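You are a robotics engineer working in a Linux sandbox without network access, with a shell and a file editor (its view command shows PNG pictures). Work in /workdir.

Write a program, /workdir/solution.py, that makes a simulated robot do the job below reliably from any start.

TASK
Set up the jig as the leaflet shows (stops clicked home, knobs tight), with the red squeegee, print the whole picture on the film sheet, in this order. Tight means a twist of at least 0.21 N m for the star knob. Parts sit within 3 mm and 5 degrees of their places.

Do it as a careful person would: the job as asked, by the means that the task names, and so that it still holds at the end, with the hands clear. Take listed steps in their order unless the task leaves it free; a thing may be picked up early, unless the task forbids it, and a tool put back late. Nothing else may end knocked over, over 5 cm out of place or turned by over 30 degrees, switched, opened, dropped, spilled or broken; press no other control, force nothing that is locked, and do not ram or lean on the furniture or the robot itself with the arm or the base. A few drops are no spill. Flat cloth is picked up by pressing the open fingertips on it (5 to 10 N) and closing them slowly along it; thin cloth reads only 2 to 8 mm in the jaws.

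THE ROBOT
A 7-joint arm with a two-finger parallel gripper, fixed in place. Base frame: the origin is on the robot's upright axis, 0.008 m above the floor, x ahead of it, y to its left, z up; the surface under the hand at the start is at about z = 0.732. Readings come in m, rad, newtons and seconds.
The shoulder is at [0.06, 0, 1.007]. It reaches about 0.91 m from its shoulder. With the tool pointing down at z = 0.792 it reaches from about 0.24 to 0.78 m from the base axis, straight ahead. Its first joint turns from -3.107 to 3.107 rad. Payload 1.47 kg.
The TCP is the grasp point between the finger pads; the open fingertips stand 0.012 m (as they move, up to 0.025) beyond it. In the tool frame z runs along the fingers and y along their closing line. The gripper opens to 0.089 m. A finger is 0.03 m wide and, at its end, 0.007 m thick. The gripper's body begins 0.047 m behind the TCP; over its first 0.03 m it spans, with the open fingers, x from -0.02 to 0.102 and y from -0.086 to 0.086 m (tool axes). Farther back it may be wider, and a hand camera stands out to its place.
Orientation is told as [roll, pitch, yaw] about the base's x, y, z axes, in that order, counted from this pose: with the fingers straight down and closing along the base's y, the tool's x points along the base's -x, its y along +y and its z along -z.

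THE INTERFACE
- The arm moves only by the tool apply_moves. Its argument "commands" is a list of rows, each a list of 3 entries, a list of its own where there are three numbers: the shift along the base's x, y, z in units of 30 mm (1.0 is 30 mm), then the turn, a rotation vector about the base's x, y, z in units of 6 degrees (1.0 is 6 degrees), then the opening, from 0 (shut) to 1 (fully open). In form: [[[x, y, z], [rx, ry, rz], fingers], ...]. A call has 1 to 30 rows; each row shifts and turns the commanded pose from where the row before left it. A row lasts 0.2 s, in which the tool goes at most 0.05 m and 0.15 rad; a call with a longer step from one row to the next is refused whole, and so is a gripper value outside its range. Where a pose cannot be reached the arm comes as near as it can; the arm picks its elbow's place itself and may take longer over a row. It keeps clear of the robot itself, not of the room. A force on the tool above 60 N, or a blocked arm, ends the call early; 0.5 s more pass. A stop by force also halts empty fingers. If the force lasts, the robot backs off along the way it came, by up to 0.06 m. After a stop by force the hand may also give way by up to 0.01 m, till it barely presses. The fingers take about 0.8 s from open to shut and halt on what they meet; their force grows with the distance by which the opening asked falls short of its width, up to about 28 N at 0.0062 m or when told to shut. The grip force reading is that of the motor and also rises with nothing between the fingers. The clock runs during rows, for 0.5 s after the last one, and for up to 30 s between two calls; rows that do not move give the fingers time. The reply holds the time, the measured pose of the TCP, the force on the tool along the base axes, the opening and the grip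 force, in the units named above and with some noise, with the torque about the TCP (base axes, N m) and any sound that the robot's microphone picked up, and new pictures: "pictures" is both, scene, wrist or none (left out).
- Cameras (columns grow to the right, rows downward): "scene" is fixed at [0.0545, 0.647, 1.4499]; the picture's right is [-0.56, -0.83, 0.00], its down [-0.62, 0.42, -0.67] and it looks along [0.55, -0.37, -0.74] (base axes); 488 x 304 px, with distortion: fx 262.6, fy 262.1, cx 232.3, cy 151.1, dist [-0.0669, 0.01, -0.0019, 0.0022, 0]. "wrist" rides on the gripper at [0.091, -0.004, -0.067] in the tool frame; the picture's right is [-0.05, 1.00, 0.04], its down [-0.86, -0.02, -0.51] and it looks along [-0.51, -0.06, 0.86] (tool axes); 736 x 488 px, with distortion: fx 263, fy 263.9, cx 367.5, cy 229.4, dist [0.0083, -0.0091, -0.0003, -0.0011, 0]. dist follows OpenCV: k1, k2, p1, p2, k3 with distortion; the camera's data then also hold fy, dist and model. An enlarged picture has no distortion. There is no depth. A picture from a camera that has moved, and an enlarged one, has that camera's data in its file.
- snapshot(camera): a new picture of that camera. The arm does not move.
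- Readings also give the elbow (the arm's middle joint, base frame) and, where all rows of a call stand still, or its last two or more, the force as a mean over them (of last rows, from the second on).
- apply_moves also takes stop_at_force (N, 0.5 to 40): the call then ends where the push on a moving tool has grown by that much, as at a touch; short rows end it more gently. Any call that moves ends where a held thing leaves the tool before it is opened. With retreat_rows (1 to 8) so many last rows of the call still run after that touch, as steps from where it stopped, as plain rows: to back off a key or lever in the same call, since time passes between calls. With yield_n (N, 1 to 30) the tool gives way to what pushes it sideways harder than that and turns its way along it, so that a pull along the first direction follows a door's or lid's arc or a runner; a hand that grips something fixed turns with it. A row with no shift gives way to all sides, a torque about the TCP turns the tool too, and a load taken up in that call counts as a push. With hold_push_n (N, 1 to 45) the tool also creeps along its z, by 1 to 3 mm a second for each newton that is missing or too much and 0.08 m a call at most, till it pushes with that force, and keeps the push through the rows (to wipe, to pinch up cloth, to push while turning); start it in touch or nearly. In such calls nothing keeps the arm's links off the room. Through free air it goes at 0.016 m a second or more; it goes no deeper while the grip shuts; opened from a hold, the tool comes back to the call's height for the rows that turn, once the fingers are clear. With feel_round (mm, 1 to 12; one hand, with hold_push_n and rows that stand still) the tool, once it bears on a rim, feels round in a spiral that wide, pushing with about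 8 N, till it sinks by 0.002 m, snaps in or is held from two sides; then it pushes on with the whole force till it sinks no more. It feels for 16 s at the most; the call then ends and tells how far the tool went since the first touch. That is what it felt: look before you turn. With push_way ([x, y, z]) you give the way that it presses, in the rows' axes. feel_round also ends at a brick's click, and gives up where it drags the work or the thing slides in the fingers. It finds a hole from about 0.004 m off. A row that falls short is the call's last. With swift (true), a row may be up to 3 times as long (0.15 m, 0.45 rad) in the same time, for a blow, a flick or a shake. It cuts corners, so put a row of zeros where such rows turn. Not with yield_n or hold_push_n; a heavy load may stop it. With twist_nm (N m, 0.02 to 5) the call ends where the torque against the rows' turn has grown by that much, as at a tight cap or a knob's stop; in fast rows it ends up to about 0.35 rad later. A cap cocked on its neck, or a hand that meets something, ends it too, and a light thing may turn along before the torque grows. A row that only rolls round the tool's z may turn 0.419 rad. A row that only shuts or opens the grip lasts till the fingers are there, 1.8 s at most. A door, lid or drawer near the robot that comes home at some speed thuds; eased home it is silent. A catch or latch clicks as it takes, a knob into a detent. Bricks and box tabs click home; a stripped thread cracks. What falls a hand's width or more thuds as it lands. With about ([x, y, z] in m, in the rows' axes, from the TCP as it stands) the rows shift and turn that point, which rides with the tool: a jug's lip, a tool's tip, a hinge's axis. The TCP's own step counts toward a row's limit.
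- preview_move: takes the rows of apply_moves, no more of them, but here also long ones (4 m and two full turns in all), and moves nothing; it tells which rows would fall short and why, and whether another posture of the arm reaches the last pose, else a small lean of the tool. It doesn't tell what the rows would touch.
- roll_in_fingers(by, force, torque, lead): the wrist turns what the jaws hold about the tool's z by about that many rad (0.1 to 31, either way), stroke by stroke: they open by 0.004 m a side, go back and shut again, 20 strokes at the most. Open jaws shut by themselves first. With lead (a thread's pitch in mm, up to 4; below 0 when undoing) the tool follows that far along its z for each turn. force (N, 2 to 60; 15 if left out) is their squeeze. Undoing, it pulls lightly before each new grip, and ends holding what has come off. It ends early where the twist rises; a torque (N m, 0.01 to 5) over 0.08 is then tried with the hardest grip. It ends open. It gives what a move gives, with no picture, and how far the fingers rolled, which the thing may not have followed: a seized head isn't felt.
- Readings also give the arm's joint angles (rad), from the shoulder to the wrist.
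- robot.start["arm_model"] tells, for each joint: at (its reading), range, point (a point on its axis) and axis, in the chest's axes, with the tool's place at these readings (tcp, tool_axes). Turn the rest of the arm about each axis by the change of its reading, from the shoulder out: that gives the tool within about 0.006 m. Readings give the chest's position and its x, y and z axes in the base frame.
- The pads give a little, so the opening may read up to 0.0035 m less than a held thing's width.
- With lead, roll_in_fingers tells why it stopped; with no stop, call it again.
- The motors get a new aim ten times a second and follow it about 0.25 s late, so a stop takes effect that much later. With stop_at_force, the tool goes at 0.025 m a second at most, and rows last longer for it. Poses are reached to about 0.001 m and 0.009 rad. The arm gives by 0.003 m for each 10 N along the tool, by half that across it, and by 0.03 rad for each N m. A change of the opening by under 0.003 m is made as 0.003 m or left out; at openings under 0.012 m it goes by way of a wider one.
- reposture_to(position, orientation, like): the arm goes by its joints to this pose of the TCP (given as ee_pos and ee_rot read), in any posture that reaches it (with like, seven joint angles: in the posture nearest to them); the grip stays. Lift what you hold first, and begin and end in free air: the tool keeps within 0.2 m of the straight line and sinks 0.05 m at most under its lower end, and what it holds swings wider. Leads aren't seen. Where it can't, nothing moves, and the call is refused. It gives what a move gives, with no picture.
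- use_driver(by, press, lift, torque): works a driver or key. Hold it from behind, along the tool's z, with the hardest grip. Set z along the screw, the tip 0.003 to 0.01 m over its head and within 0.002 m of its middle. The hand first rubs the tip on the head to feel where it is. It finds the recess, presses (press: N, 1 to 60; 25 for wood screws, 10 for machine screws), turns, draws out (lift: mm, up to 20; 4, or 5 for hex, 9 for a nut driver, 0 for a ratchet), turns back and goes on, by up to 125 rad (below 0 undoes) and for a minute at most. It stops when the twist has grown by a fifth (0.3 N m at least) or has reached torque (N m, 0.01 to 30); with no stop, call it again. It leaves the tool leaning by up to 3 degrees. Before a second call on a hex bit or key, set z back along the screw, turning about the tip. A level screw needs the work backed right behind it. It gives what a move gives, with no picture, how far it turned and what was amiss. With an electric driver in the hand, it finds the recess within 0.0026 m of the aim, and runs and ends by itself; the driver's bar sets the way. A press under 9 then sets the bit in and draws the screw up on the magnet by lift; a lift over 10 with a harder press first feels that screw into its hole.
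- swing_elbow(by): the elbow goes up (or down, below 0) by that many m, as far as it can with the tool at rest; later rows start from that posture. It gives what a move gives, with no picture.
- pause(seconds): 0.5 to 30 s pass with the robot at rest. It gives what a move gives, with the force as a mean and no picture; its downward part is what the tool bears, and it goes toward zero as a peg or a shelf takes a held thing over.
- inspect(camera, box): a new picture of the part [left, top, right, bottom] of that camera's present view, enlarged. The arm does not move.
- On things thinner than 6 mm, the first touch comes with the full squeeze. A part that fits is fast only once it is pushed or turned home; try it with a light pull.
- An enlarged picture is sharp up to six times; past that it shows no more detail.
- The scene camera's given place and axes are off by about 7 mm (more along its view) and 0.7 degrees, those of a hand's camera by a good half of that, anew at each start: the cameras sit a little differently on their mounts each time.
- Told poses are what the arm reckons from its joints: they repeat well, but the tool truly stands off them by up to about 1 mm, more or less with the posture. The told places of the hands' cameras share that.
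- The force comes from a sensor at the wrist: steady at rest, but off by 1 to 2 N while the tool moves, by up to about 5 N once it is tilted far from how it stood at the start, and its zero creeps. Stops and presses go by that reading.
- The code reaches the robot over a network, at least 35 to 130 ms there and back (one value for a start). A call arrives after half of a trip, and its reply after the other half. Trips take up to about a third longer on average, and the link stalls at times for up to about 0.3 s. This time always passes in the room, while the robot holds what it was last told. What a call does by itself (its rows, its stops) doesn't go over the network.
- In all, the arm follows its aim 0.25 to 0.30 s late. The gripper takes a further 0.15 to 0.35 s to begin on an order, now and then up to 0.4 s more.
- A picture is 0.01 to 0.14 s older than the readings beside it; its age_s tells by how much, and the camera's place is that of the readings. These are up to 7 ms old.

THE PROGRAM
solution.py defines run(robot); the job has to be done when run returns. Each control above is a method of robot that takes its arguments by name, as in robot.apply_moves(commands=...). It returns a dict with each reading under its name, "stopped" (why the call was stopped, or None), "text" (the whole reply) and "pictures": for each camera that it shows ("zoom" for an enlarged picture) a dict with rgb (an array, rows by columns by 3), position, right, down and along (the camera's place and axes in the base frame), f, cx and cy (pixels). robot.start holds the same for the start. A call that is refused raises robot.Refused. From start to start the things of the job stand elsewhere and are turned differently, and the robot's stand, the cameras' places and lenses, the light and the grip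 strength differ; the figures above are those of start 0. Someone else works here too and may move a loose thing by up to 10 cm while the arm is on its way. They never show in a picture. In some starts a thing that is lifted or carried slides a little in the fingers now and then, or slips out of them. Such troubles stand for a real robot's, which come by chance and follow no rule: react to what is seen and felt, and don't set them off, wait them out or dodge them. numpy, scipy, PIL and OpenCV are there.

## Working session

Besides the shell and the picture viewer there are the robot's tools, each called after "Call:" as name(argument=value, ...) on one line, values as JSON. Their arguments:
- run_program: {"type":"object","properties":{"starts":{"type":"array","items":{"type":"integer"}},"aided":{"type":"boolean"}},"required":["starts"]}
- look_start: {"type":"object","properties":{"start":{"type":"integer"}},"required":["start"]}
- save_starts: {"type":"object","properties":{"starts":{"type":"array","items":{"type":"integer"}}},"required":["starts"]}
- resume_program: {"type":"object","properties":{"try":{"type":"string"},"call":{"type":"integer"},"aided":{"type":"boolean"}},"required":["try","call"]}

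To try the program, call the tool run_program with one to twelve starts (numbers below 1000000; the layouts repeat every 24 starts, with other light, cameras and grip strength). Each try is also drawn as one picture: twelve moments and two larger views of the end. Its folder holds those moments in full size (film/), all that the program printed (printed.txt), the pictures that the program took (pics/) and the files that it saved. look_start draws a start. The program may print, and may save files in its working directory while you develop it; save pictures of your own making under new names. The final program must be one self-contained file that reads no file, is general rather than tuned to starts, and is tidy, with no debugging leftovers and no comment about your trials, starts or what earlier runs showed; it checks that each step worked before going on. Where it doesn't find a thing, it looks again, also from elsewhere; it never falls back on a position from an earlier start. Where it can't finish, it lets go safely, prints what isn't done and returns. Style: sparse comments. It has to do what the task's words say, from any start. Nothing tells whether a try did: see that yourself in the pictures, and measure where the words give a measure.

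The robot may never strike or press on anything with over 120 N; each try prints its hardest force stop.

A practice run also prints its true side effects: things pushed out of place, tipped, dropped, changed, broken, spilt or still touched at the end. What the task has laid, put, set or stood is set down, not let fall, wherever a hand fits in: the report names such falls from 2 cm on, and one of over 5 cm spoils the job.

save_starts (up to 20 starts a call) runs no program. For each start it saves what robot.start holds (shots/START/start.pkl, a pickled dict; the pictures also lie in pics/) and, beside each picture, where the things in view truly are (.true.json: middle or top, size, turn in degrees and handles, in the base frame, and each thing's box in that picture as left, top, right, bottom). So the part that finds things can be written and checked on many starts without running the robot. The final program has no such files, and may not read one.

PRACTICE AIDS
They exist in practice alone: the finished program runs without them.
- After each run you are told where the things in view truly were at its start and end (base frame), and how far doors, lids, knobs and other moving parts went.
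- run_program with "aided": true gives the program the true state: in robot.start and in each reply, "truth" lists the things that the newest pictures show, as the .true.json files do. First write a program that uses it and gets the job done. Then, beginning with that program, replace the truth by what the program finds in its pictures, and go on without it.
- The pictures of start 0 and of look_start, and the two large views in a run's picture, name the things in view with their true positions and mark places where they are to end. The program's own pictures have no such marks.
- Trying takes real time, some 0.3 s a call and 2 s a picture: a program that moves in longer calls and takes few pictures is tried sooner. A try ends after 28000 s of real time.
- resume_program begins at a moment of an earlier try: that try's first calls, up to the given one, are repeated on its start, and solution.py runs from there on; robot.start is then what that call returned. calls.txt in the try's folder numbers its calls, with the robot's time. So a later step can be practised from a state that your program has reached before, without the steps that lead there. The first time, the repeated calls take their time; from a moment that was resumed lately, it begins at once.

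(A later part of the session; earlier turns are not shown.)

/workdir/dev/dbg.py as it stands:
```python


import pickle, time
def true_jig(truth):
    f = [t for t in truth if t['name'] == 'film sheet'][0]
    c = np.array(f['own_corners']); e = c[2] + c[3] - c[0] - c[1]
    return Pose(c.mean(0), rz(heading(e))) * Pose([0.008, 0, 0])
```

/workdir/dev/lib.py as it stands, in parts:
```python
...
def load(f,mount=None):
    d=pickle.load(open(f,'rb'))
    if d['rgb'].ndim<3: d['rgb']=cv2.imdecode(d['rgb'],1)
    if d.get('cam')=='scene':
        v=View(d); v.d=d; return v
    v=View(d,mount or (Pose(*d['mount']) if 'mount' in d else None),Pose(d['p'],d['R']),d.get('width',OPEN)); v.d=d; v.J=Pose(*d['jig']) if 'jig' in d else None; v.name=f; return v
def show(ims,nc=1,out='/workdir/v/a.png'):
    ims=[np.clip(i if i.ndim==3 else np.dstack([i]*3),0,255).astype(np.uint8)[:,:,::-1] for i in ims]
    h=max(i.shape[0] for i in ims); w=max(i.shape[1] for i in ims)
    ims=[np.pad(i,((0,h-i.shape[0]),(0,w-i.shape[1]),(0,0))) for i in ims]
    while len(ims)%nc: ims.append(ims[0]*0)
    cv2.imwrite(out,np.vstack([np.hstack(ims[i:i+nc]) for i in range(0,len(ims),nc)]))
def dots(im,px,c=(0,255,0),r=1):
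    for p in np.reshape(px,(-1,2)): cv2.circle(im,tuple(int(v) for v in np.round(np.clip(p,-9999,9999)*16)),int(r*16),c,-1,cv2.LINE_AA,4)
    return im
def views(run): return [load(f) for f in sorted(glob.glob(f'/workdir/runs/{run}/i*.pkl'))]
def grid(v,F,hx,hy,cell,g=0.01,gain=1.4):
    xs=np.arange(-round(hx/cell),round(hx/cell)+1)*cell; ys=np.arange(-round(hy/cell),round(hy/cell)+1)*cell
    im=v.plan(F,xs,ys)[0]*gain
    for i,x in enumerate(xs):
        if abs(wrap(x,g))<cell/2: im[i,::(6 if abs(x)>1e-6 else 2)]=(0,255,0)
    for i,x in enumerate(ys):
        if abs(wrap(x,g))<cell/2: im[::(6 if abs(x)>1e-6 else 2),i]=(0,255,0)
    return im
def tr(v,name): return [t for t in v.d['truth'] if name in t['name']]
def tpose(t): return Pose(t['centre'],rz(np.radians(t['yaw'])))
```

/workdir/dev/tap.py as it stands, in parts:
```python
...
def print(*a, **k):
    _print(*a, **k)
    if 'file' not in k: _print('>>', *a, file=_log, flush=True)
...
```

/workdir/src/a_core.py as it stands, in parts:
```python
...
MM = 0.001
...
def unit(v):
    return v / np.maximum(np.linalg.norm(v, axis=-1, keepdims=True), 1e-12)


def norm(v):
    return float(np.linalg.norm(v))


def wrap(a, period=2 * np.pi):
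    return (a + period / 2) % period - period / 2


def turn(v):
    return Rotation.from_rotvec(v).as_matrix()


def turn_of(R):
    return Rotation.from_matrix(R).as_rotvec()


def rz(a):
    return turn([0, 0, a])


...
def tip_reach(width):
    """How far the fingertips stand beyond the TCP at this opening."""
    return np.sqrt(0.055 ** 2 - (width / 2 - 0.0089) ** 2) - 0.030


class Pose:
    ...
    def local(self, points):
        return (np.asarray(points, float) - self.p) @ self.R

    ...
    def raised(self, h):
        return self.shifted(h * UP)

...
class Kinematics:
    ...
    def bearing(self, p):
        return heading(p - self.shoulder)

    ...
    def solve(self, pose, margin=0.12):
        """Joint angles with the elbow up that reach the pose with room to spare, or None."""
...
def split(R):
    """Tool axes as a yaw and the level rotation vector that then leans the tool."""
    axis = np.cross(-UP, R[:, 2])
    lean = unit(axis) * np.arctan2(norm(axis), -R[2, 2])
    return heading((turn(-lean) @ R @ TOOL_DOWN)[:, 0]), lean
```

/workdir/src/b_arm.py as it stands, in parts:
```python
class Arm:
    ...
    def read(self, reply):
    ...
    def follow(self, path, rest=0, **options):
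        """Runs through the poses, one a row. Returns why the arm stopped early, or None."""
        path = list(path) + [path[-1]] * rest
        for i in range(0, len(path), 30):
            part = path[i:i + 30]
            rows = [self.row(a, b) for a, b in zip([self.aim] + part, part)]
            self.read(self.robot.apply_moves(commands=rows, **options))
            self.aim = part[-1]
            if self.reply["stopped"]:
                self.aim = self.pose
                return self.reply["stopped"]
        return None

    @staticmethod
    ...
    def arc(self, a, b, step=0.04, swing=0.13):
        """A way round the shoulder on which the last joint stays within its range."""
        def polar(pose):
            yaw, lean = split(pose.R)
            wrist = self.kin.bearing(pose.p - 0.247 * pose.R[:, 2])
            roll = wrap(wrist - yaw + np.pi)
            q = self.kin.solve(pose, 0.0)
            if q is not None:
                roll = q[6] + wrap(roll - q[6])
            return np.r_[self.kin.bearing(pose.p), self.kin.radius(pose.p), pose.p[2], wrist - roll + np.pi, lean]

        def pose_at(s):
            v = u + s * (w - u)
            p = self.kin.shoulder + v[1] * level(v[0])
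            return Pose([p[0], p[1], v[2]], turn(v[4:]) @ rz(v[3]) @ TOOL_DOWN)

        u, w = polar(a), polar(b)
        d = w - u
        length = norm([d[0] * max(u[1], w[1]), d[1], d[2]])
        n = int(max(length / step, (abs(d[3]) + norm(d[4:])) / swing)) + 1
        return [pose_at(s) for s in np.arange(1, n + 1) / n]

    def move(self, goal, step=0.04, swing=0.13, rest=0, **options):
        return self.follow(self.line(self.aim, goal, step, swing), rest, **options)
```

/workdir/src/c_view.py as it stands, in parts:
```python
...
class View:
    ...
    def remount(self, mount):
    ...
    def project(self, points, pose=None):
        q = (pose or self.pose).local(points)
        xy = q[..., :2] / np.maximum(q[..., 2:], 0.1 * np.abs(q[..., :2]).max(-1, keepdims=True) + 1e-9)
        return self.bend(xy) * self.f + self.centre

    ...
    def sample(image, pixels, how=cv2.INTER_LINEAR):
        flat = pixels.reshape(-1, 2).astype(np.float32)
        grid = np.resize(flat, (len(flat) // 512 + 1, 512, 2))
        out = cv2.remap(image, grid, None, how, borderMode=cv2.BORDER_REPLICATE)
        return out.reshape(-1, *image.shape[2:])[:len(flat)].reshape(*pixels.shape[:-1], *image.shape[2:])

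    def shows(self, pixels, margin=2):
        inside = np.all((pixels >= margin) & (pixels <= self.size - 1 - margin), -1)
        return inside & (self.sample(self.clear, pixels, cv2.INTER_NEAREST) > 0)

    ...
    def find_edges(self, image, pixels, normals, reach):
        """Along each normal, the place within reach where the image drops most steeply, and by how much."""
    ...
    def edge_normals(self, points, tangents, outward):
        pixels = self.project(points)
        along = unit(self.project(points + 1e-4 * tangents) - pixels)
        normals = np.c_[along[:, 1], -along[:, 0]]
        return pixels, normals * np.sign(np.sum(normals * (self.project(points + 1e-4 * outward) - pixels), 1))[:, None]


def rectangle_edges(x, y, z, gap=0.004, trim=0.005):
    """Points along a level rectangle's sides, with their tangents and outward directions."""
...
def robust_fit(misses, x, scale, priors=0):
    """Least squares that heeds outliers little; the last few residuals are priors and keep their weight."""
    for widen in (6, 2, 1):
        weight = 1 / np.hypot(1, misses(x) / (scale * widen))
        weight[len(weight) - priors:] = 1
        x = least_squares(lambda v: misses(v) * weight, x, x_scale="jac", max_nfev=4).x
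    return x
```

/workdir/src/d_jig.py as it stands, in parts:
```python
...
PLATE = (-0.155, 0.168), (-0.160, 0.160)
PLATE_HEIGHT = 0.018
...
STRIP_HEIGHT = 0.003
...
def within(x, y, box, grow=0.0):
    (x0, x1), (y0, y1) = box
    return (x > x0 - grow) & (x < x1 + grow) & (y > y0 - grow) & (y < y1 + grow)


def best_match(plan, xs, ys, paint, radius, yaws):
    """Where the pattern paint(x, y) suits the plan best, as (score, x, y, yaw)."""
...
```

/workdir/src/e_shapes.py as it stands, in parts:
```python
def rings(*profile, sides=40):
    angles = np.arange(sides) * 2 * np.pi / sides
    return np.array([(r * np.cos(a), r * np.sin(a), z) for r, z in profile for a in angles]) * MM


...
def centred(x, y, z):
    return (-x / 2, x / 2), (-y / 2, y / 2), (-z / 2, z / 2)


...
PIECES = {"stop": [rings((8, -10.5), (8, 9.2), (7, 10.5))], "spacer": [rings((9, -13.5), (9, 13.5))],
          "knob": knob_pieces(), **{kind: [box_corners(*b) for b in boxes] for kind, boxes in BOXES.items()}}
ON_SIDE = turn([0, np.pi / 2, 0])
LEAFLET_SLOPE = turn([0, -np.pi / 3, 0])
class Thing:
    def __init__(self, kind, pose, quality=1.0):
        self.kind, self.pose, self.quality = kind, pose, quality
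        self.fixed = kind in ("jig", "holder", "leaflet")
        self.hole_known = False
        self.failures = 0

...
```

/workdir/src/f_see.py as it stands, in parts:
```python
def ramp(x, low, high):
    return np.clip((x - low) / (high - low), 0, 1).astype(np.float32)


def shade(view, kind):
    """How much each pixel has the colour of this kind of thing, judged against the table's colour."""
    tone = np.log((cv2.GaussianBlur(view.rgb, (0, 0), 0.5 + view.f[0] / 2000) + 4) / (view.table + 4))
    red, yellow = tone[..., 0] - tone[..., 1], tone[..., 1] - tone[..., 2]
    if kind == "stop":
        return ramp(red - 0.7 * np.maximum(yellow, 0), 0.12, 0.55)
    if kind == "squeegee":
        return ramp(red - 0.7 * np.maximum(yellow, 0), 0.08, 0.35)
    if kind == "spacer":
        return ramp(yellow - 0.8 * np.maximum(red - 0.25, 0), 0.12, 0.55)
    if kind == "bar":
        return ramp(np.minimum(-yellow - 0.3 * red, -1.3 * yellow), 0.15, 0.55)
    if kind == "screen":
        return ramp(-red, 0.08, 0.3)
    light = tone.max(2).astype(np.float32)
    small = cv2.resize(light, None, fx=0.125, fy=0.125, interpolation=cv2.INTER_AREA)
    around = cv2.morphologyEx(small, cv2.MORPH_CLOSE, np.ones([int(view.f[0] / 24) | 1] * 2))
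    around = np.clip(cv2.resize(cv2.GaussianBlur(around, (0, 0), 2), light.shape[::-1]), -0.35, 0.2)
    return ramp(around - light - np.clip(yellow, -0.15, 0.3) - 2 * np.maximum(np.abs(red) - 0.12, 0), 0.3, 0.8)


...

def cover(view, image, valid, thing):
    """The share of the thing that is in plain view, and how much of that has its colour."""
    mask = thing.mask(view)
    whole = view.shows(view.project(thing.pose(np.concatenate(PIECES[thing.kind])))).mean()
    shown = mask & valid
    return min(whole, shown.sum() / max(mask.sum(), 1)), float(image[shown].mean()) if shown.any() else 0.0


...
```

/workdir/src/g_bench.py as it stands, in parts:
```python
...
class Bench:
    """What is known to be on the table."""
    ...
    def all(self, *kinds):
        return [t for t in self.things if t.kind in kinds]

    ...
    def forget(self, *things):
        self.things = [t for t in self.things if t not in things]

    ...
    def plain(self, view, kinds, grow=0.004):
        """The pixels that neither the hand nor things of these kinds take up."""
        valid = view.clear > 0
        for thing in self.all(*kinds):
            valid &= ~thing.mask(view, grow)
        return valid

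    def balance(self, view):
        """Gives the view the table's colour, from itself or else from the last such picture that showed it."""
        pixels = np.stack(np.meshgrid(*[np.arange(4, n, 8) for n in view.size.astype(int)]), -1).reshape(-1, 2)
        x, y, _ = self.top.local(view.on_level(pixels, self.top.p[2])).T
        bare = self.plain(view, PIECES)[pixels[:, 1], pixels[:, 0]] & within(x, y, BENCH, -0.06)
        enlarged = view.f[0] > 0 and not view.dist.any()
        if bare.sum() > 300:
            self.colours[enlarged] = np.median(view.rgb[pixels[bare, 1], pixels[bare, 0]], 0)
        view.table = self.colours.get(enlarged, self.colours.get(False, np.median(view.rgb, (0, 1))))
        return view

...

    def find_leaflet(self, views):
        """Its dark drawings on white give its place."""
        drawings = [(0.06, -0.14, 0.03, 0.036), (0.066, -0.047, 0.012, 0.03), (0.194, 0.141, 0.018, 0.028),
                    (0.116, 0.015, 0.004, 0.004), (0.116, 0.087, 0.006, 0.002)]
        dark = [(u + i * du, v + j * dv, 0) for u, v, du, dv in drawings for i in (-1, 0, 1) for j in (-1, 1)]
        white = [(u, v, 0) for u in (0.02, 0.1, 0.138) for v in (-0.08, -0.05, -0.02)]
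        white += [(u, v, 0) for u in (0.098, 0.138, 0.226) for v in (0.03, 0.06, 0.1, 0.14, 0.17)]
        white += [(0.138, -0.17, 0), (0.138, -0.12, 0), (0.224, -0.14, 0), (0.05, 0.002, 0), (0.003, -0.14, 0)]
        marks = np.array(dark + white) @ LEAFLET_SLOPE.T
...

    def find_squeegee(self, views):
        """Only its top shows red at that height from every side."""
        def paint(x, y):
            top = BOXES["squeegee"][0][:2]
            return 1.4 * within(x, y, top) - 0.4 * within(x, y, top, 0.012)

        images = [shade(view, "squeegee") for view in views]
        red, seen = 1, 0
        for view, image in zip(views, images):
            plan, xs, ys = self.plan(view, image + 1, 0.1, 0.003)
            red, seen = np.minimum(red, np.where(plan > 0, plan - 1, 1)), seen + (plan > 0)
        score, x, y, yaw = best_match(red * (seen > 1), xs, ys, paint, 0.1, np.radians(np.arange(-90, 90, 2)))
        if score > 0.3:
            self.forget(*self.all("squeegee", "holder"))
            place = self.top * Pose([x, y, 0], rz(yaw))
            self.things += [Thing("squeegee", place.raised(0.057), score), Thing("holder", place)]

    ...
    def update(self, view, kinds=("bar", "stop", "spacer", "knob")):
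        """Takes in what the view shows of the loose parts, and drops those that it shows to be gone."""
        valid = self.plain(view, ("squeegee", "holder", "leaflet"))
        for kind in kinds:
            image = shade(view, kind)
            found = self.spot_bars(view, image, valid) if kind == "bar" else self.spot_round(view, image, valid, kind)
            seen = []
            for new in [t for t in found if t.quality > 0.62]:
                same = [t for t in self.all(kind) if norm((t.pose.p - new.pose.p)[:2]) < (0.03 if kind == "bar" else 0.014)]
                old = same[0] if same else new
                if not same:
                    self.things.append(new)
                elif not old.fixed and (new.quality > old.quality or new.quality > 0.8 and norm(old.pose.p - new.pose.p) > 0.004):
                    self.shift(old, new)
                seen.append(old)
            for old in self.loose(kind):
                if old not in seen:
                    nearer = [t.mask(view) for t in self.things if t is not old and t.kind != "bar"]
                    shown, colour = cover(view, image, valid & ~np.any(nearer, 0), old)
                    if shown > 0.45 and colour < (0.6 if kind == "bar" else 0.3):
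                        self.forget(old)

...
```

View /workdir/v/a.png

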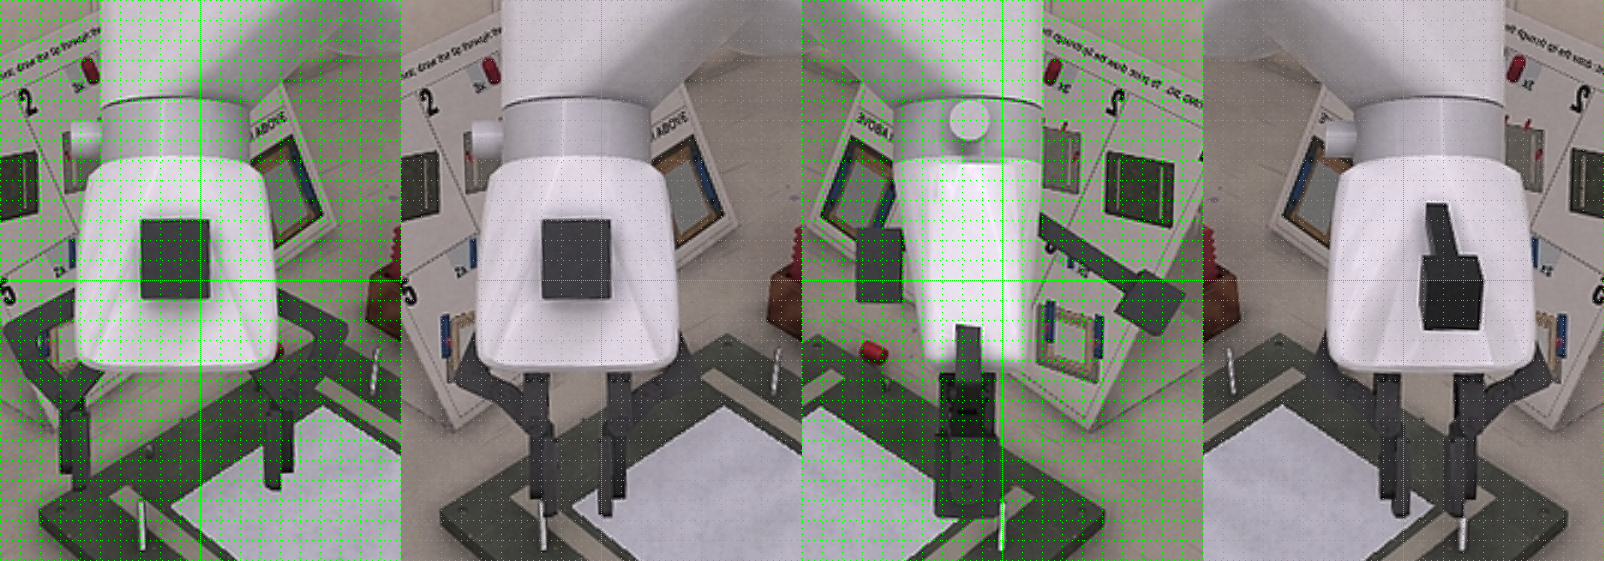

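```bash
cd /workdir && python3 - <<'E'
s=open('src/b_arm.py').read()
s=s.replace('''            if self.reply["stopped"]:
                self.aim = self.pose
                return self.reply["stopped"]
        return None
''','''            if self.reply["stopped"] or "out of reach" in self.reply["text"]:
                self.aim = self.pose
                return self.reply["stopped"] or "out of reach"
        return None
''')
s=s.replace('''        def polar(pose):
            yaw, lean = split(pose.R)
            wrist = self.kin.bearing(pose.p - 0.247 * pose.R[:, 2])
            roll = wrap(wrist - yaw + np.pi)
            q = self.kin.solve(pose, 0.0)
''','''        def polar(pose, q):
            yaw, lean = split(pose.R)
            wrist = self.kin.bearing(pose.p - 0.247 * pose.R[:, 2])
            roll = wrap(wrist - yaw + np.pi)
''')
s=s.replace("u, w = polar(a), polar(b)","u, w = polar(a, self.joints), polar(b, self.kin.solve(b, 0.0))")
s+='''
    def settle(self, goal, within=0.0002):
        """Moves to the pose and takes out what the joints' friction leaves of the error."""
        self.move(goal, 0.01, 0.05, 1)
        for _ in range(5):
            miss, twist = goal.p - self.pose.p, turn_of(goal.R @ self.pose.R.T)
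            if norm(miss[:2]) < within and norm(twist) < 15 * within or norm(miss) > 0.003:
                return
            self.follow([Pose(self.aim.p + 0.6 * miss, turn(0.6 * twist) @ self.aim.R)])

    def jaws(self, opening):
        self.opening = opening
        self.follow([self.aim])
'''
open('src/b_arm.py','w').write(s)
E
cat > src/h_hand.py <<'E'
def skin(near, far, gap):
    """Points on the surface between two rectangles across the tool's z, each as ((x0, x1), (y0, y1), z)."""
    low, high = (np.array([[r[0][k], r[1][k], r[2]] for r in (near, far)]) for k in (0, 1))
    spans = np.r_[np.abs(high - low).max(0)[:2], max(norm(low[1] - low[0]), norm(high[1] - high[0]))]
    s = np.stack(np.meshgrid(*[np.linspace(0, 1, int(span / gap) + 2) for span in spans]), -1).reshape(-1, 3)
    s = s[np.any((s == 0) | (s == 1), 1)]
    low, high = (ends[0] + s[:, 2:] * (ends[1] - ends[0]) for ends in (low, high))
    return low + s * (high - low)


class Hand:
    """The hand as points in the tool frame; the fourth column is the room that each should be given."""

    def __init__(self, bracket):
        def roomy(points, room):
            return np.c_[points, np.full(len(points), room)]

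        def both(x, y):
            return (-x, x), (-y, y)

        body = np.r_[skin((*both(0.025, 0.05), -0.047), (*both(0.038, 0.05), -0.153), 0.008),
                     skin(((-0.056, -0.03), (-0.018, 0.018), -0.081), ((-0.056, -0.03), (-0.018, 0.018), -0.12), 0.008),
                     bracket(skin((*both(0.014, 0.014), 0), (*both(0.014, 0.014), -0.028), 0.007))]
        stalk = np.linspace([0.035, 0, -0.12], bracket([0, 0, -0.014]), 12)
        wrist = rings((40, -155), (56, -168), (45, -185), (48, -205), (48, -225), (48, -245), (48, -265), (35, -290), sides=24)
        self.rigid = np.r_[roomy(body, 0.005), roomy(stalk, 0.014), roomy(wrist, 0.012)]
        self.known = {}

    def points(self, width):
        width = round(width, 3)
        if width not in self.known:
            tip, h = tip_reach(width), width / 2
            pad, back = ((-0.0155, 0.0155), (h, h + 0.007)), ((-0.009, 0.009), (h, h + 0.0145))
            finger = np.r_[skin(((-0.013, 0.013), pad[1], tip), (*pad, tip - 0.0025), 0.003),
                           skin((*pad, tip - 0.0025), (*pad, tip - 0.041), 0.004),
                           skin((*back, tip - 0.008), (*back, tip - 0.041), 0.005)]
            knee = h + 0.052 - 0.22 * h
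            links = np.r_[skin(((-0.015, 0.015), (h + 0.002, h + 0.016), tip - 0.041),
                               ((-0.015, 0.015), (0.014 + 0.45 * h, 0.03 + 0.65 * h), -0.047), 0.006),
                          skin(((-0.007, 0.007), (h + 0.005, h + 0.018), tip - 0.045),
                               ((-0.007, 0.007), (h + 0.02, knee), tip - 0.072), 0.006),
                          skin(((-0.007, 0.007), (0.04, knee), tip - 0.072), ((-0.007, 0.007), (0.04, knee), tip - 0.09), 0.008)]
            side = np.r_[np.c_[finger, np.zeros(len(finger))], np.c_[links, np.full(len(links), 0.002)]]
            self.known[width] = np.r_[side, side * [1, -1, 1, 1], self.rigid]
        return self.known[width]
E
python3 - <<'E'
import json,glob
j=json.load(open('/workdir/shots/0/pics/000_scene.true.json'))
for t in j['things']: print(t)
E
```

```text
{'name': 'teal printing screen', 'centre': [0.483, 0.517, 0.745], 'size': [0.23, 0.29, 0.025], 'yaw': 56.0, 'tilt': 0, 'foot_top_z': [0.732, 0.757], 'box': [138, 159, 224, 244]}
{'name': 'brass spacer', 'centre': [0.624, -0.059, 0.746], 'size': [0.018, 0.018, 0.027], 'yaw': 92.0, 'tilt': 0, 'foot_top_z': [0.732, 0.759], 'box': [289, 104, 294, 111]}
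{'name': 'brass spacer', 'centre': [0.466, -0.109, 0.746], 'size': [0.018, 0.018, 0.027], 'yaw': -10.0, 'tilt': 0, 'foot_top_z': [0.732, 0.759], 'box': [325, 119, 331, 127]}
{'name': 'brass spacer', 'centre': [0.508, -0.131, 0.746], 'size': [0.018, 0.018, 0.027], 'yaw': 160.0, 'tilt': 0, 'foot_top_z': [0.732, 0.759], 'box': [321, 112, 327, 119]}
{'name': 'brass spacer', 'centre': [0.651, -0.326, 0.746], 'size': [0.018, 0.018, 0.027], 'yaw': 72.0, 'tilt': 0, 'foot_top_z': [0.732, 0.759], 'box': [327, 81, 332, 88]}
{'name': 'clamp bar', 'centre': [0.465, -0.247, 0.737], 'size': [0.04, 0.22, 0.009], 'yaw': -82.0, 'tilt': 0, 'foot_top_z': [0.732, 0.741], 'box': [325, 99, 375, 129]}
{'name': 'clamp bar', 'centre': [0.487, -0.328, 0.737], 'size': [0.04, 0.22, 0.009], 'yaw': -73.0, 'tilt': 0, 'foot_top_z': [0.732, 0.741], 'box': [332, 91, 383, 117]}
{'name': 'register stop', 'centre': [0.601, -0.192, 0.74], 'size': [0.016, 0.016, 0.021], 'yaw': -80.0, 'tilt': 90, 'foot_top_z': [0.732, 0.748]}
{'name': 'register stop', 'centre': [0.58, -0.079, 0.74], 'size': [0.016, 0.016, 0.021], 'yaw': 170.0, 'tilt': 90, 'foot_top_z': [0.732, 0.748]}
{'name': 'star knob', 'centre': [0.418, -0.199, 0.745], 'size': [0.033, 0.029, 0.026], 'yaw': 90.0, 'tilt': 0, 'foot_top_z': [0.732, 0.758], 'box': [348, 117, 357, 126]}
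{'name': 'star knob', 'centre': [0.415, -0.074, 0.745], 'size': [0.033, 0.029, 0.026], 'yaw': -97.0, 'tilt': 0, 'foot_top_z': [0.732, 0.758], 'box': [328, 129, 337, 138]}
{'name': 'star knob', 'centre': [0.392, -0.115, 0.745], 'size': [0.033, 0.029, 0.026], 'yaw': 98.0, 'tilt': 0, 'foot_top_z': [0.732, 0.758], 'box': [339, 128, 349, 137]}
{'name': 'star knob', 'centre': [0.649, -0.411, 0.745], 'size': [0.033, 0.029, 0.026], 'yaw': -14.0, 'tilt': 0, 'foot_top_z': [0.732, 0.758], 'box': [338, 75, 345, 83]}
{'name': 'red squeegee', 'centre': [0.667, -0.146, 0.789], 'size': [0.15, 0.098, 0.022], 'yaw': -86.0, 'tilt': 90, 'foot_top_z': [0.74, 0.838], 'box': [287, 70, 317, 99]}
{'name': 'film sheet', 'centre': [0.492, 0.141, 0.75], 'corners': [[0.608, 0.065, 0.75], [0.595, 0.235, 0.75], [0.375, 0.218, 0.75], [0.389, 0.048, 0.75]], 'top_z': 0.751, 'own_corners': [[0.375, 0.218, 0.75], [0.389, 0.048, 0.75], [0.608, 0.065, 0.75], [0.595, 0.235, 0.75]], 'lies_open': 1.0, 'box': [240, 120, 315, 176]}
```

```bash
cd /workdir && cat > /tmp/a.py <<'E'
exec(open('dev/lib.py').read())
out=[]
for run in ('008_start4','008_start7'):
    A=views(run);V=[v for v in A if v.d['kind']=='wrist']; J=V[-1].J
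    M=Pose(*V[-1].d['mount'])
    for v in V: v.remount(M)
    out+=[cv2.resize(V[i].rgb,None,fx=.7,fy=.7) for i in (2,4,11)]
    out+=[cv2.resize(V[i].rgb,None,fx=.7,fy=.7) for i in (0,9,10)]
show(out,3)
E
python3 /tmp/a.py
```

```text
(no output)
```

View /workdir/v/a.png

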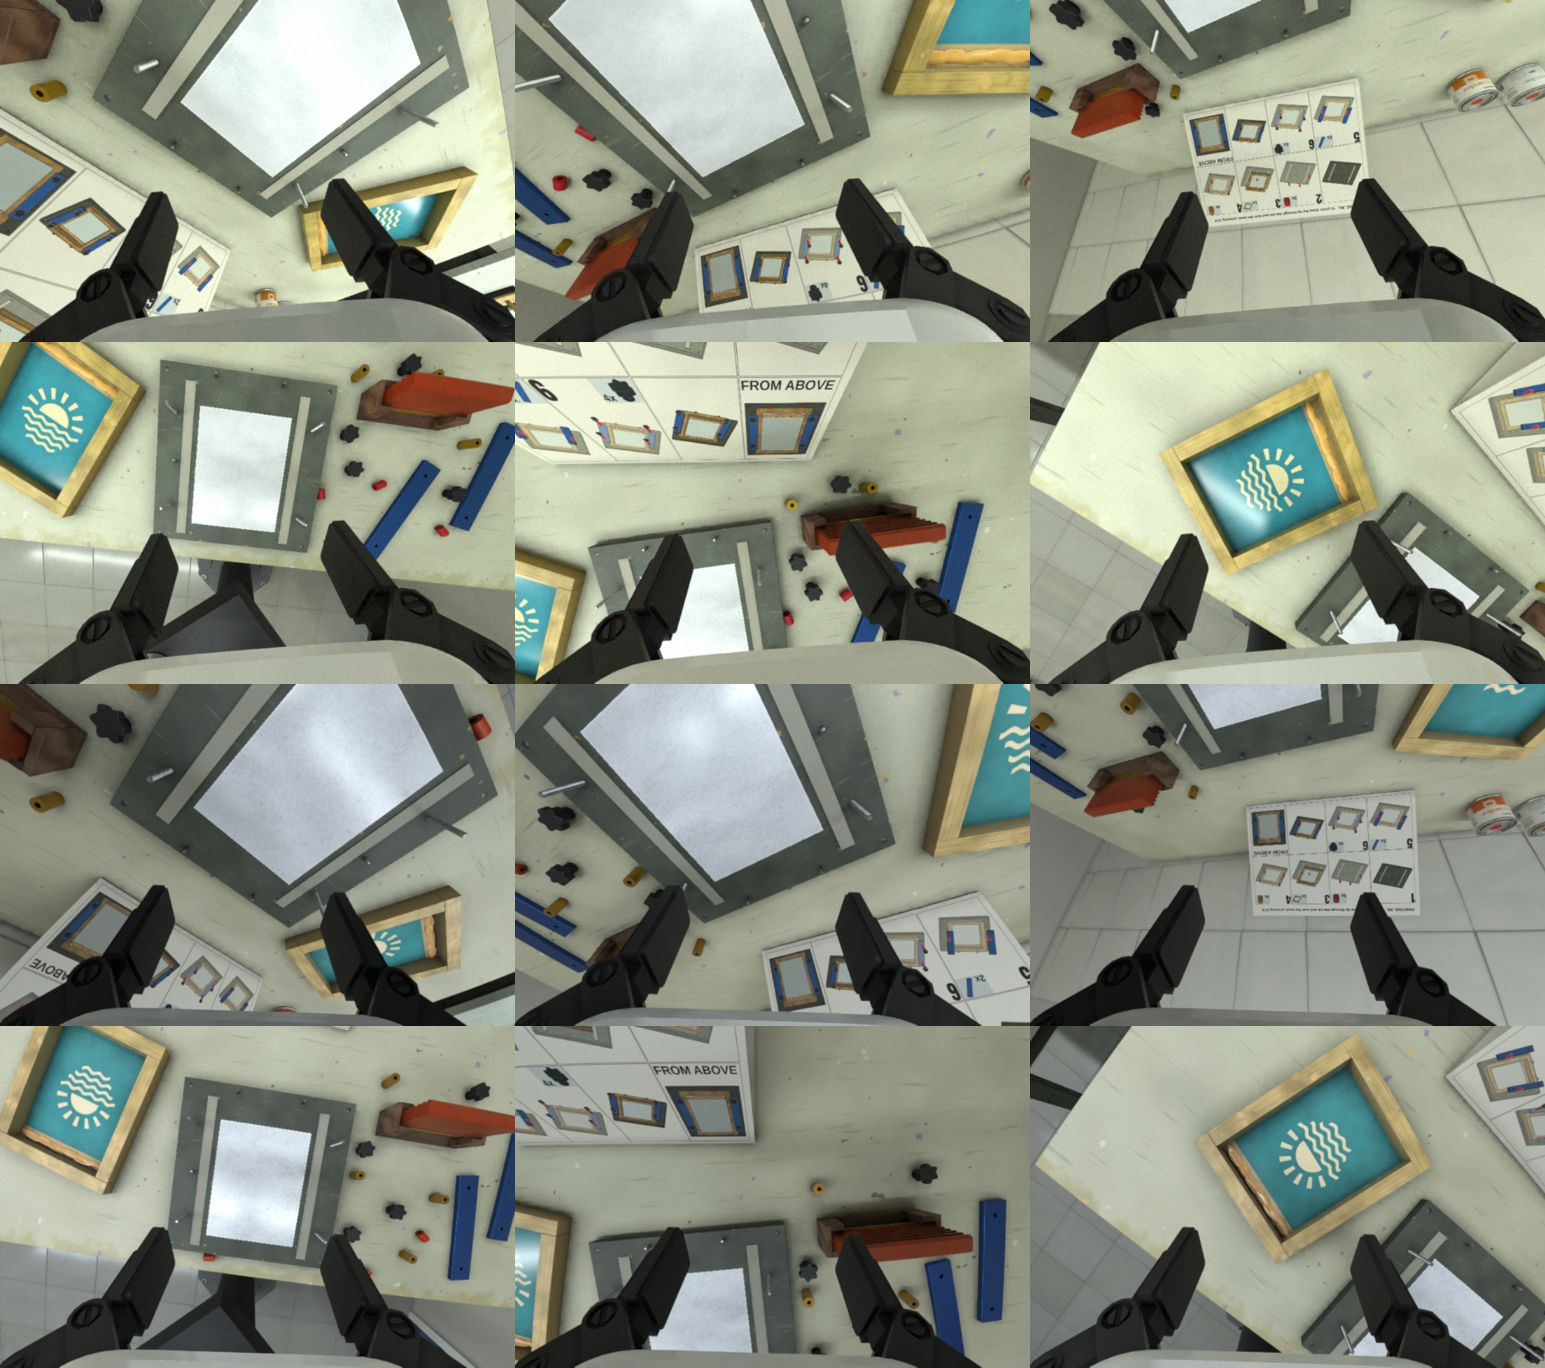

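```bash
cd /workdir && cat > /tmp/a.py <<'E'
exec(open('dev/lib.py').read())
A=views('008_start7');V=[v for v in A if v.d['kind']=='wrist']; J=V[-1].J
v=V[11]; B=Bench(J)
px=(np.array([(1416,791),(1248,804),(1420,916),(1253,915)])-[1030,684])/.7
def pose(x): return B.top*Pose([x[0],x[1],0],rz(x[2])@LEAFLET_SLOPE)
C=np.array([(0,.196,0),(0,-.196,0),(.287,.196,0),(.287,-.196,0)])
r=least_squares(lambda x:(v.project(pose(x)(C))-px).ravel(),[.3,0,0]);print(r.x,r.fun)
z=[a for a in A if a.d['kind']=='zoom'][0]
im=grid(z,pose(r.x)*Pose([.15,0,0]),0.17,0.22,0.0005,0.05)
B.balance(V[10]);t=tr(V[10],'screen')[0]
P=tpose(t)*Pose([0,0,0.0125],rz(np.pi/2))
im2=grid(V[10],P,0.17,0.14,0.0005,0.05)
show([im,im2],2)
E
python3 /tmp/a.py
```

```text
[ 0.3226  0.0768 -0.1175] [-0.6572 -1.2154  0.5399 -1.1235 -1.3728  0.1452  1.8005  0.3074]
```

View /workdir/v/a.png

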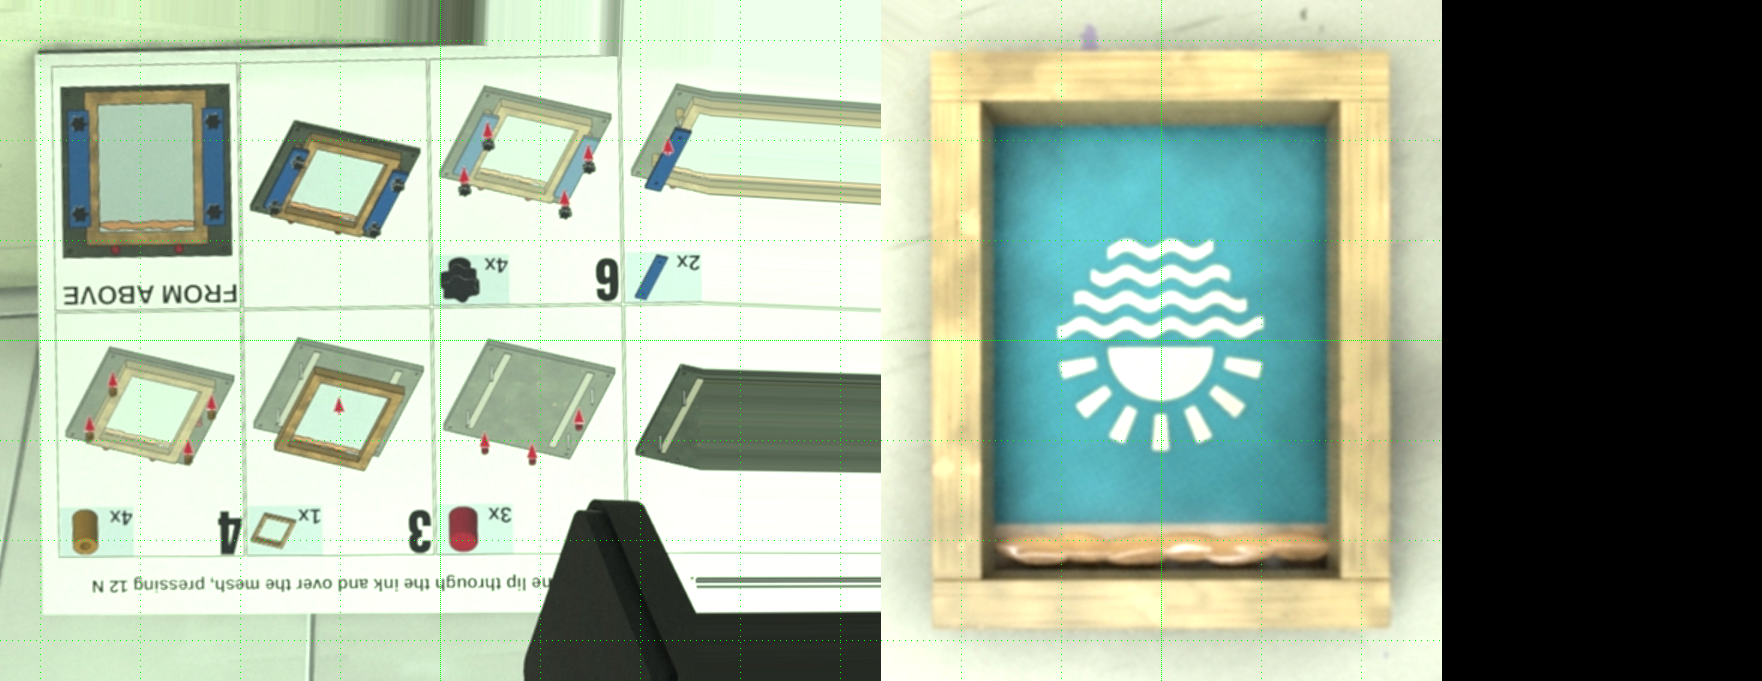

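```bash
cd /workdir && python3 - <<'E'
s=open('src/g_bench.py').read()
a=s.index('    def find_leaflet'); b=s.index('    def find_squeegee')
s=s[:a]+'''    def find_leaflet(self, view):
        """Its eight drawings on white give its place."""
        u, v = (grid.ravel() for grid in np.meshgrid(np.arange(0.008, 0.28, 0.014), np.arange(-0.19, 0.195, 0.014)))
        darkness = {0.056: (1, 0.8, 0.35, 0.45), 0.178: (0.3, 0.45, 0.45, 1)}
        pattern = -sum(dark * within(u - row, v - column, centred(0.056, 0.072, 0)[:2])
                       for row in darkness for column, dark in zip((-0.142, -0.047, 0.047, 0.142), darkness[row]))
        pattern[within(u, v, ((0.017, 0.103), (-0.185, -0.1)))] = -1
        marks = np.c_[u, v, 0 * u] @ LEAFLET_SLOPE.T
        light = cv2.GaussianBlur(view.rgb.mean(2), (0, 0), view.f[0] / 80)

        def search(xs, ys, yaws):
            spots = np.array(list(itertools.product(xs, ys, [0])))
            for yaw in yaws:
                pixels = view.project(self.top(spots[:, None] + marks @ rz(yaw).T))
                shown = view.shows(pixels) + 1e-6
                a, b = (shown * (t - np.sum(t * shown, 1, keepdims=True) / shown.sum(1, keepdims=True))
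                        for t in (view.sample(light, pixels), pattern))
                scores = np.sum(unit(a) * unit(b), 1) * np.minimum(shown.mean(1) / 0.7, 1)
                yield scores.max(), *spots[scores.argmax(), :2], yaw

        _, x, y, yaw = max(search(np.arange(0.2, 0.42, 0.012), np.arange(-0.25, 0.25, 0.012), np.arange(-0.35, 0.36, 0.07)))
        fine = np.linspace(-1, 1, 9)
        score, x, y, yaw = max(search(x + 0.012 * fine, y + 0.012 * fine, yaw + 0.08 * fine))
        if score > 0.6:
            self.forget(*self.all("leaflet"))
            self.things.append(Thing("leaflet", self.top * Pose([x, y, 0], rz(yaw) @ LEAFLET_SLOPE), score))

    def find_screen(self, view):
        """The teal mesh gives its place but for a half turn; the frame reaches farther beyond it at the ink's end."""
        def paint(x, y):
            return 1.5 * within(x + middle, y, MESH) - 0.5 * within(x + middle, y, MESH, 0.02)

        def tone(pose, xs, ys, z):
            plan, valid = view.plan(pose.raised(z), np.linspace(*xs, 20), np.linspace(*ys, 20))
            return np.log(np.median(plan[valid], 0) + 4) if valid.mean() > 0.25 else np.full(3, np.nan)

        def doubt(pose):
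            wood = np.nanmean([tone(pose, (-0.1, 0.1), (s * 0.096, s * 0.11), 0.0125) for s in (-1, 1)], 0)
            off = tone(pose, (0.128, 0.14), (-0.1, 0.1), 0.0125) - wood
            return 0.25 * abs(off.mean()) + norm(np.diff(off))

        middle = np.mean(MESH[0])
        image = shade(view, "screen")
        plan, xs, ys = self.plan(view, (ramp(image, 0.55, 0.85) - 0.3) * self.plain(view, ("bar", "leaflet")), 0.01, 0.005)
        score, x, y, yaw = best_match(plan, xs, ys, paint, 0.175, np.radians(np.arange(0, 180, 3)))
        if score < 0.2:
            return None
        fits = []
        for flip in (0, np.pi):
            pose = self.top * Pose([x, y, 0.0125], rz(yaw + flip)) * Pose([-middle, 0, 0])
            if within(x, y, PLATE):
                pose = pose.raised(PLATE_HEIGHT + STRIP_HEIGHT)
            fits.append(Thing("screen", pose))
            fits[-1].quality = fit_mesh(view, image, fits[-1], (0.02, 0.008, 0.003, 0.002))
        doubts = [doubt(fit.pose) for fit in fits]
        screen = fits[int(doubts[1] < doubts[0])]
        screen.way_known = abs(doubts[0] - doubts[1]) > 0.05
        log('screen', score, doubts, [f.quality for f in fits])
        return screen

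'''+s[b:]
s=s.replace('hole_known','way_known')
s=s.replace("enlarged = view.f[0] > 0 and not view.dist.any()","enlarged = not view.dist.any()")
s=s.replace('valid = self.plain(view, ("squeegee", "holder", "leaflet"))\n        for kind','valid = self.plain(view, ("squeegee", "holder", "leaflet"))\n        for kind')
open('src/g_bench.py','w').write(s)
s=open('src/e_shapes.py').read()
s=s.replace('hole_known','way_known').replace('ON_SIDE = ','MESH = (-0.120, 0.097), (-0.090, 0.090)\nON_SIDE = ')
open('src/e_shapes.py','w').write(s)
s=open('src/f_see.py').read()
s=s.replace("return ramp(-red, 0.08, 0.3)","return ramp(-red - 0.4 * np.maximum(yellow, 0), -0.2, 0.3)")
s=s.replace('''def cover(''','''def fit_mesh(view, image, screen, reaches, move=flat_move, spread=(1, 1, 3)):
    """Fits the screen to the border of its teal area, which the walls hide in part. Returns the share that fits."""
    def misses(x):
        return np.r_[np.sum((view.project(move(start, x)(edges[good, 0])) - found[good]) * normals[good], 1), x / spread]

    start, x = screen.pose, np.zeros(len(spread))
    opening = centred(0.24, 0.18, 0)[:2]
    scale = view.f[0] / norm(view.pose.p - start.p)
    for reach in reaches:
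        eye, parts = screen.pose.local(view.pose.p), []
        for own, other, z in ((MESH, opening, -0.012), (opening, MESH, 0.0125)):
            edges = rectangle_edges(*own, z)
            through = eye + (edges[:, 0] - eye) * (eye[2] + z) / (eye[2] - z)
            parts.append(edges[within(through[:, 0], through[:, 1], other)])
        edges, R = np.concatenate(parts), screen.pose.R
        pixels, normals = view.edge_normals(screen.pose(edges[:, 0]), edges[:, 1] @ R.T, edges[:, 2] @ R.T)
        span = max(2.0, reach * scale)
        found, strength = view.find_edges(image, pixels, normals, span)
        good = strength > 0.04
        if good.sum() < 25:
            return 0.0
        x = robust_fit(misses, x, 0.2 + 0.1 * span, len(x))
        screen.pose = move(start, x)
    return np.sum(np.abs(misses(x)[:-len(x)]) < max(1.0, MM * scale)) / max(view.shows(pixels).sum(), 0.6 * len(pixels))


def cover(''')
open('src/f_see.py','w').write(s)
E
cat > /tmp/a.py <<'E'
exec(open('dev/lib.py').read())
log=print
out=[]
for k in (1,2,4,5,7,8,10):
    A=views(f'008_start{k}');V=[v for v in A if v.d['kind']=='wrist']; J=V[-1].J
    B=Bench(J)
    for v in V: v.remount(Pose(*V[-1].d['mount'])); B.balance(v)
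    t0=time.time();B.find_leaflet(V[11]); L=B.all('leaflet'); print(k,time.time()-t0,[(J.local(l.pose.p),l.pose.yaw-J.yaw,l.quality) for l in L])
    im=V[11].rgb.copy()
    if L: dots(im,V[11].project(L[0].pose(PIECES['leaflet'][0][1::2])),(255,0,0),4)
    out.append(cv2.resize(im,None,fx=.5,fy=.5))
    for v in (V[0],V[10]):
        s=B.find_screen(v); t=tr(V[10],'screen')[0]
        if s: print('   ',(s.pose.p-t['centre'])*1000,wrap(np.degrees(s.pose.yaw)-t['yaw']-90,360),s.quality,s.way_known)
show(out,4)
E
python3 /tmp/a.py
```

```text
1 0.6232819557189941 [(array([ 0.302,  0.014, -0.018]), 0.10000000000000003, np.float64(0.6250944266794789))]
screen 0.52026004 [np.float32(0.06306186), np.float32(0.325651)] [np.float64(0.8939393939393939), np.float64(0.8939393939393939)]
    [-1.5801 -0.3021 -0.3561] 0.1858474345139598 0.8939393939393939 True
2 0.5939583778381348 []
screen 0.43737143 [np.float32(0.09804873), np.float32(0.37513727)] [np.float64(0.6373626373626373), np.float64(0.48947368421052634)]
    [ 1.052   1.0557 -1.1001] 0.37887636274822967 0.6373626373626373 True
screen 0.54461354 [np.float32(0.107460506), np.float32(0.29618484)] [np.float64(0.702020202020202), np.float64(0.702020202020202)]
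    [ 1.3862 -0.4034 -1.1001] 0.3249382323356258 0.702020202020202 True
4 0.6112303733825684 []
screen 0.44054356 [np.float64(0.38466138063156585), np.float64(0.12296279366965923)] [np.float64(0.5986842105263158), np.float64(0.7756410256410257)]
    [-2.8207 -1.8286 -1.9796] -0.20934065353489473 0.7756410256410257 True
screen 0.5289254 [np.float32(0.45607057), np.float32(0.048193067)] [np.float64(0.7272727272727273), np.float64(0.7272727272727273)]
    [-2.236   0.0169 -1.9796] -0.16164475840903947 0.7272727272727273 True
5 0.602191686630249 [(array([ 0.266, -0.061, -0.018]), -0.1100000000000001, np.float64(0.6442423278600514))]
screen 0.38061687 [np.float64(nan), np.float32(0.024808973)] [np.float64(0.7580645161290323), np.float64(0.7828282828282829)]
    [-3.8665  2.6255 -0.931 ] 179.74364369213134 0.7580645161290323 False
screen 0.5135024 [np.float32(0.30660132), np.float32(0.083196476)] [np.float64(0.7272727272727273), np.float64(0.7272727272727273)]
    [ 0.653   1.0447 -0.931 ] -0.221226563248905 0.7272727272727273 True
7 0.569948673248291 [(array([ 0.332,  0.068, -0.018]), -0.09999999999999998, np.float64(0.7483433802892359))]
screen 0.4675679 [np.float32(0.107606806), np.float64(nan)] [np.float64(0.7028571428571428), np.float64(0.7028571428571428)]
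    [ 0.7353  1.9397 -1.0541] 0.13522018832532012 0.7028571428571428 False
screen 0.55244803 [np.float32(0.101192184), np.float32(0.2532881)] [np.float64(0.7222222222222222), np.float64(0.7222222222222222)]
    [ 1.5992  2.1898 -1.0541] 0.09909001652738425 0.7222222222222222 True
8 0.6122732162475586 []
screen 0.44893056 [np.float32(0.059699364), np.float32(0.2292226)] [np.float64(0.717391304347826), np.float64(0.49473684210526314)]
    [-1.4075  1.1521 -0.4008] 0.37970430801200905 0.717391304347826 True
screen 0.53870034 [np.float32(0.027400173), np.float32(0.1827112)] [np.float64(0.6515151515151515), np.float64(0.6515151515151515)]
    [ 0.126  -0.5702 -0.4008] 0.3447130010554815 0.6515151515151515 True
10 0.5948970317840576 []
screen 0.41019997 [np.float32(0.29250565), np.float32(0.0415956)] [np.float64(0.4943181818181818), np.float64(0.6756756756756757)]
    [-3.1655  1.3974 -0.6773] -1.0116213313496303 0.6756756756756757 True
screen 0.5465988 [np.float32(0.32325858), np.float32(0.0064563686)] [np.float64(0.7121212121212122), np.float64(0.7121212121212122)]
    [-1.1544  0.7394 -0.6773] -0.4894777208054393 0.7121212121212122 True
```

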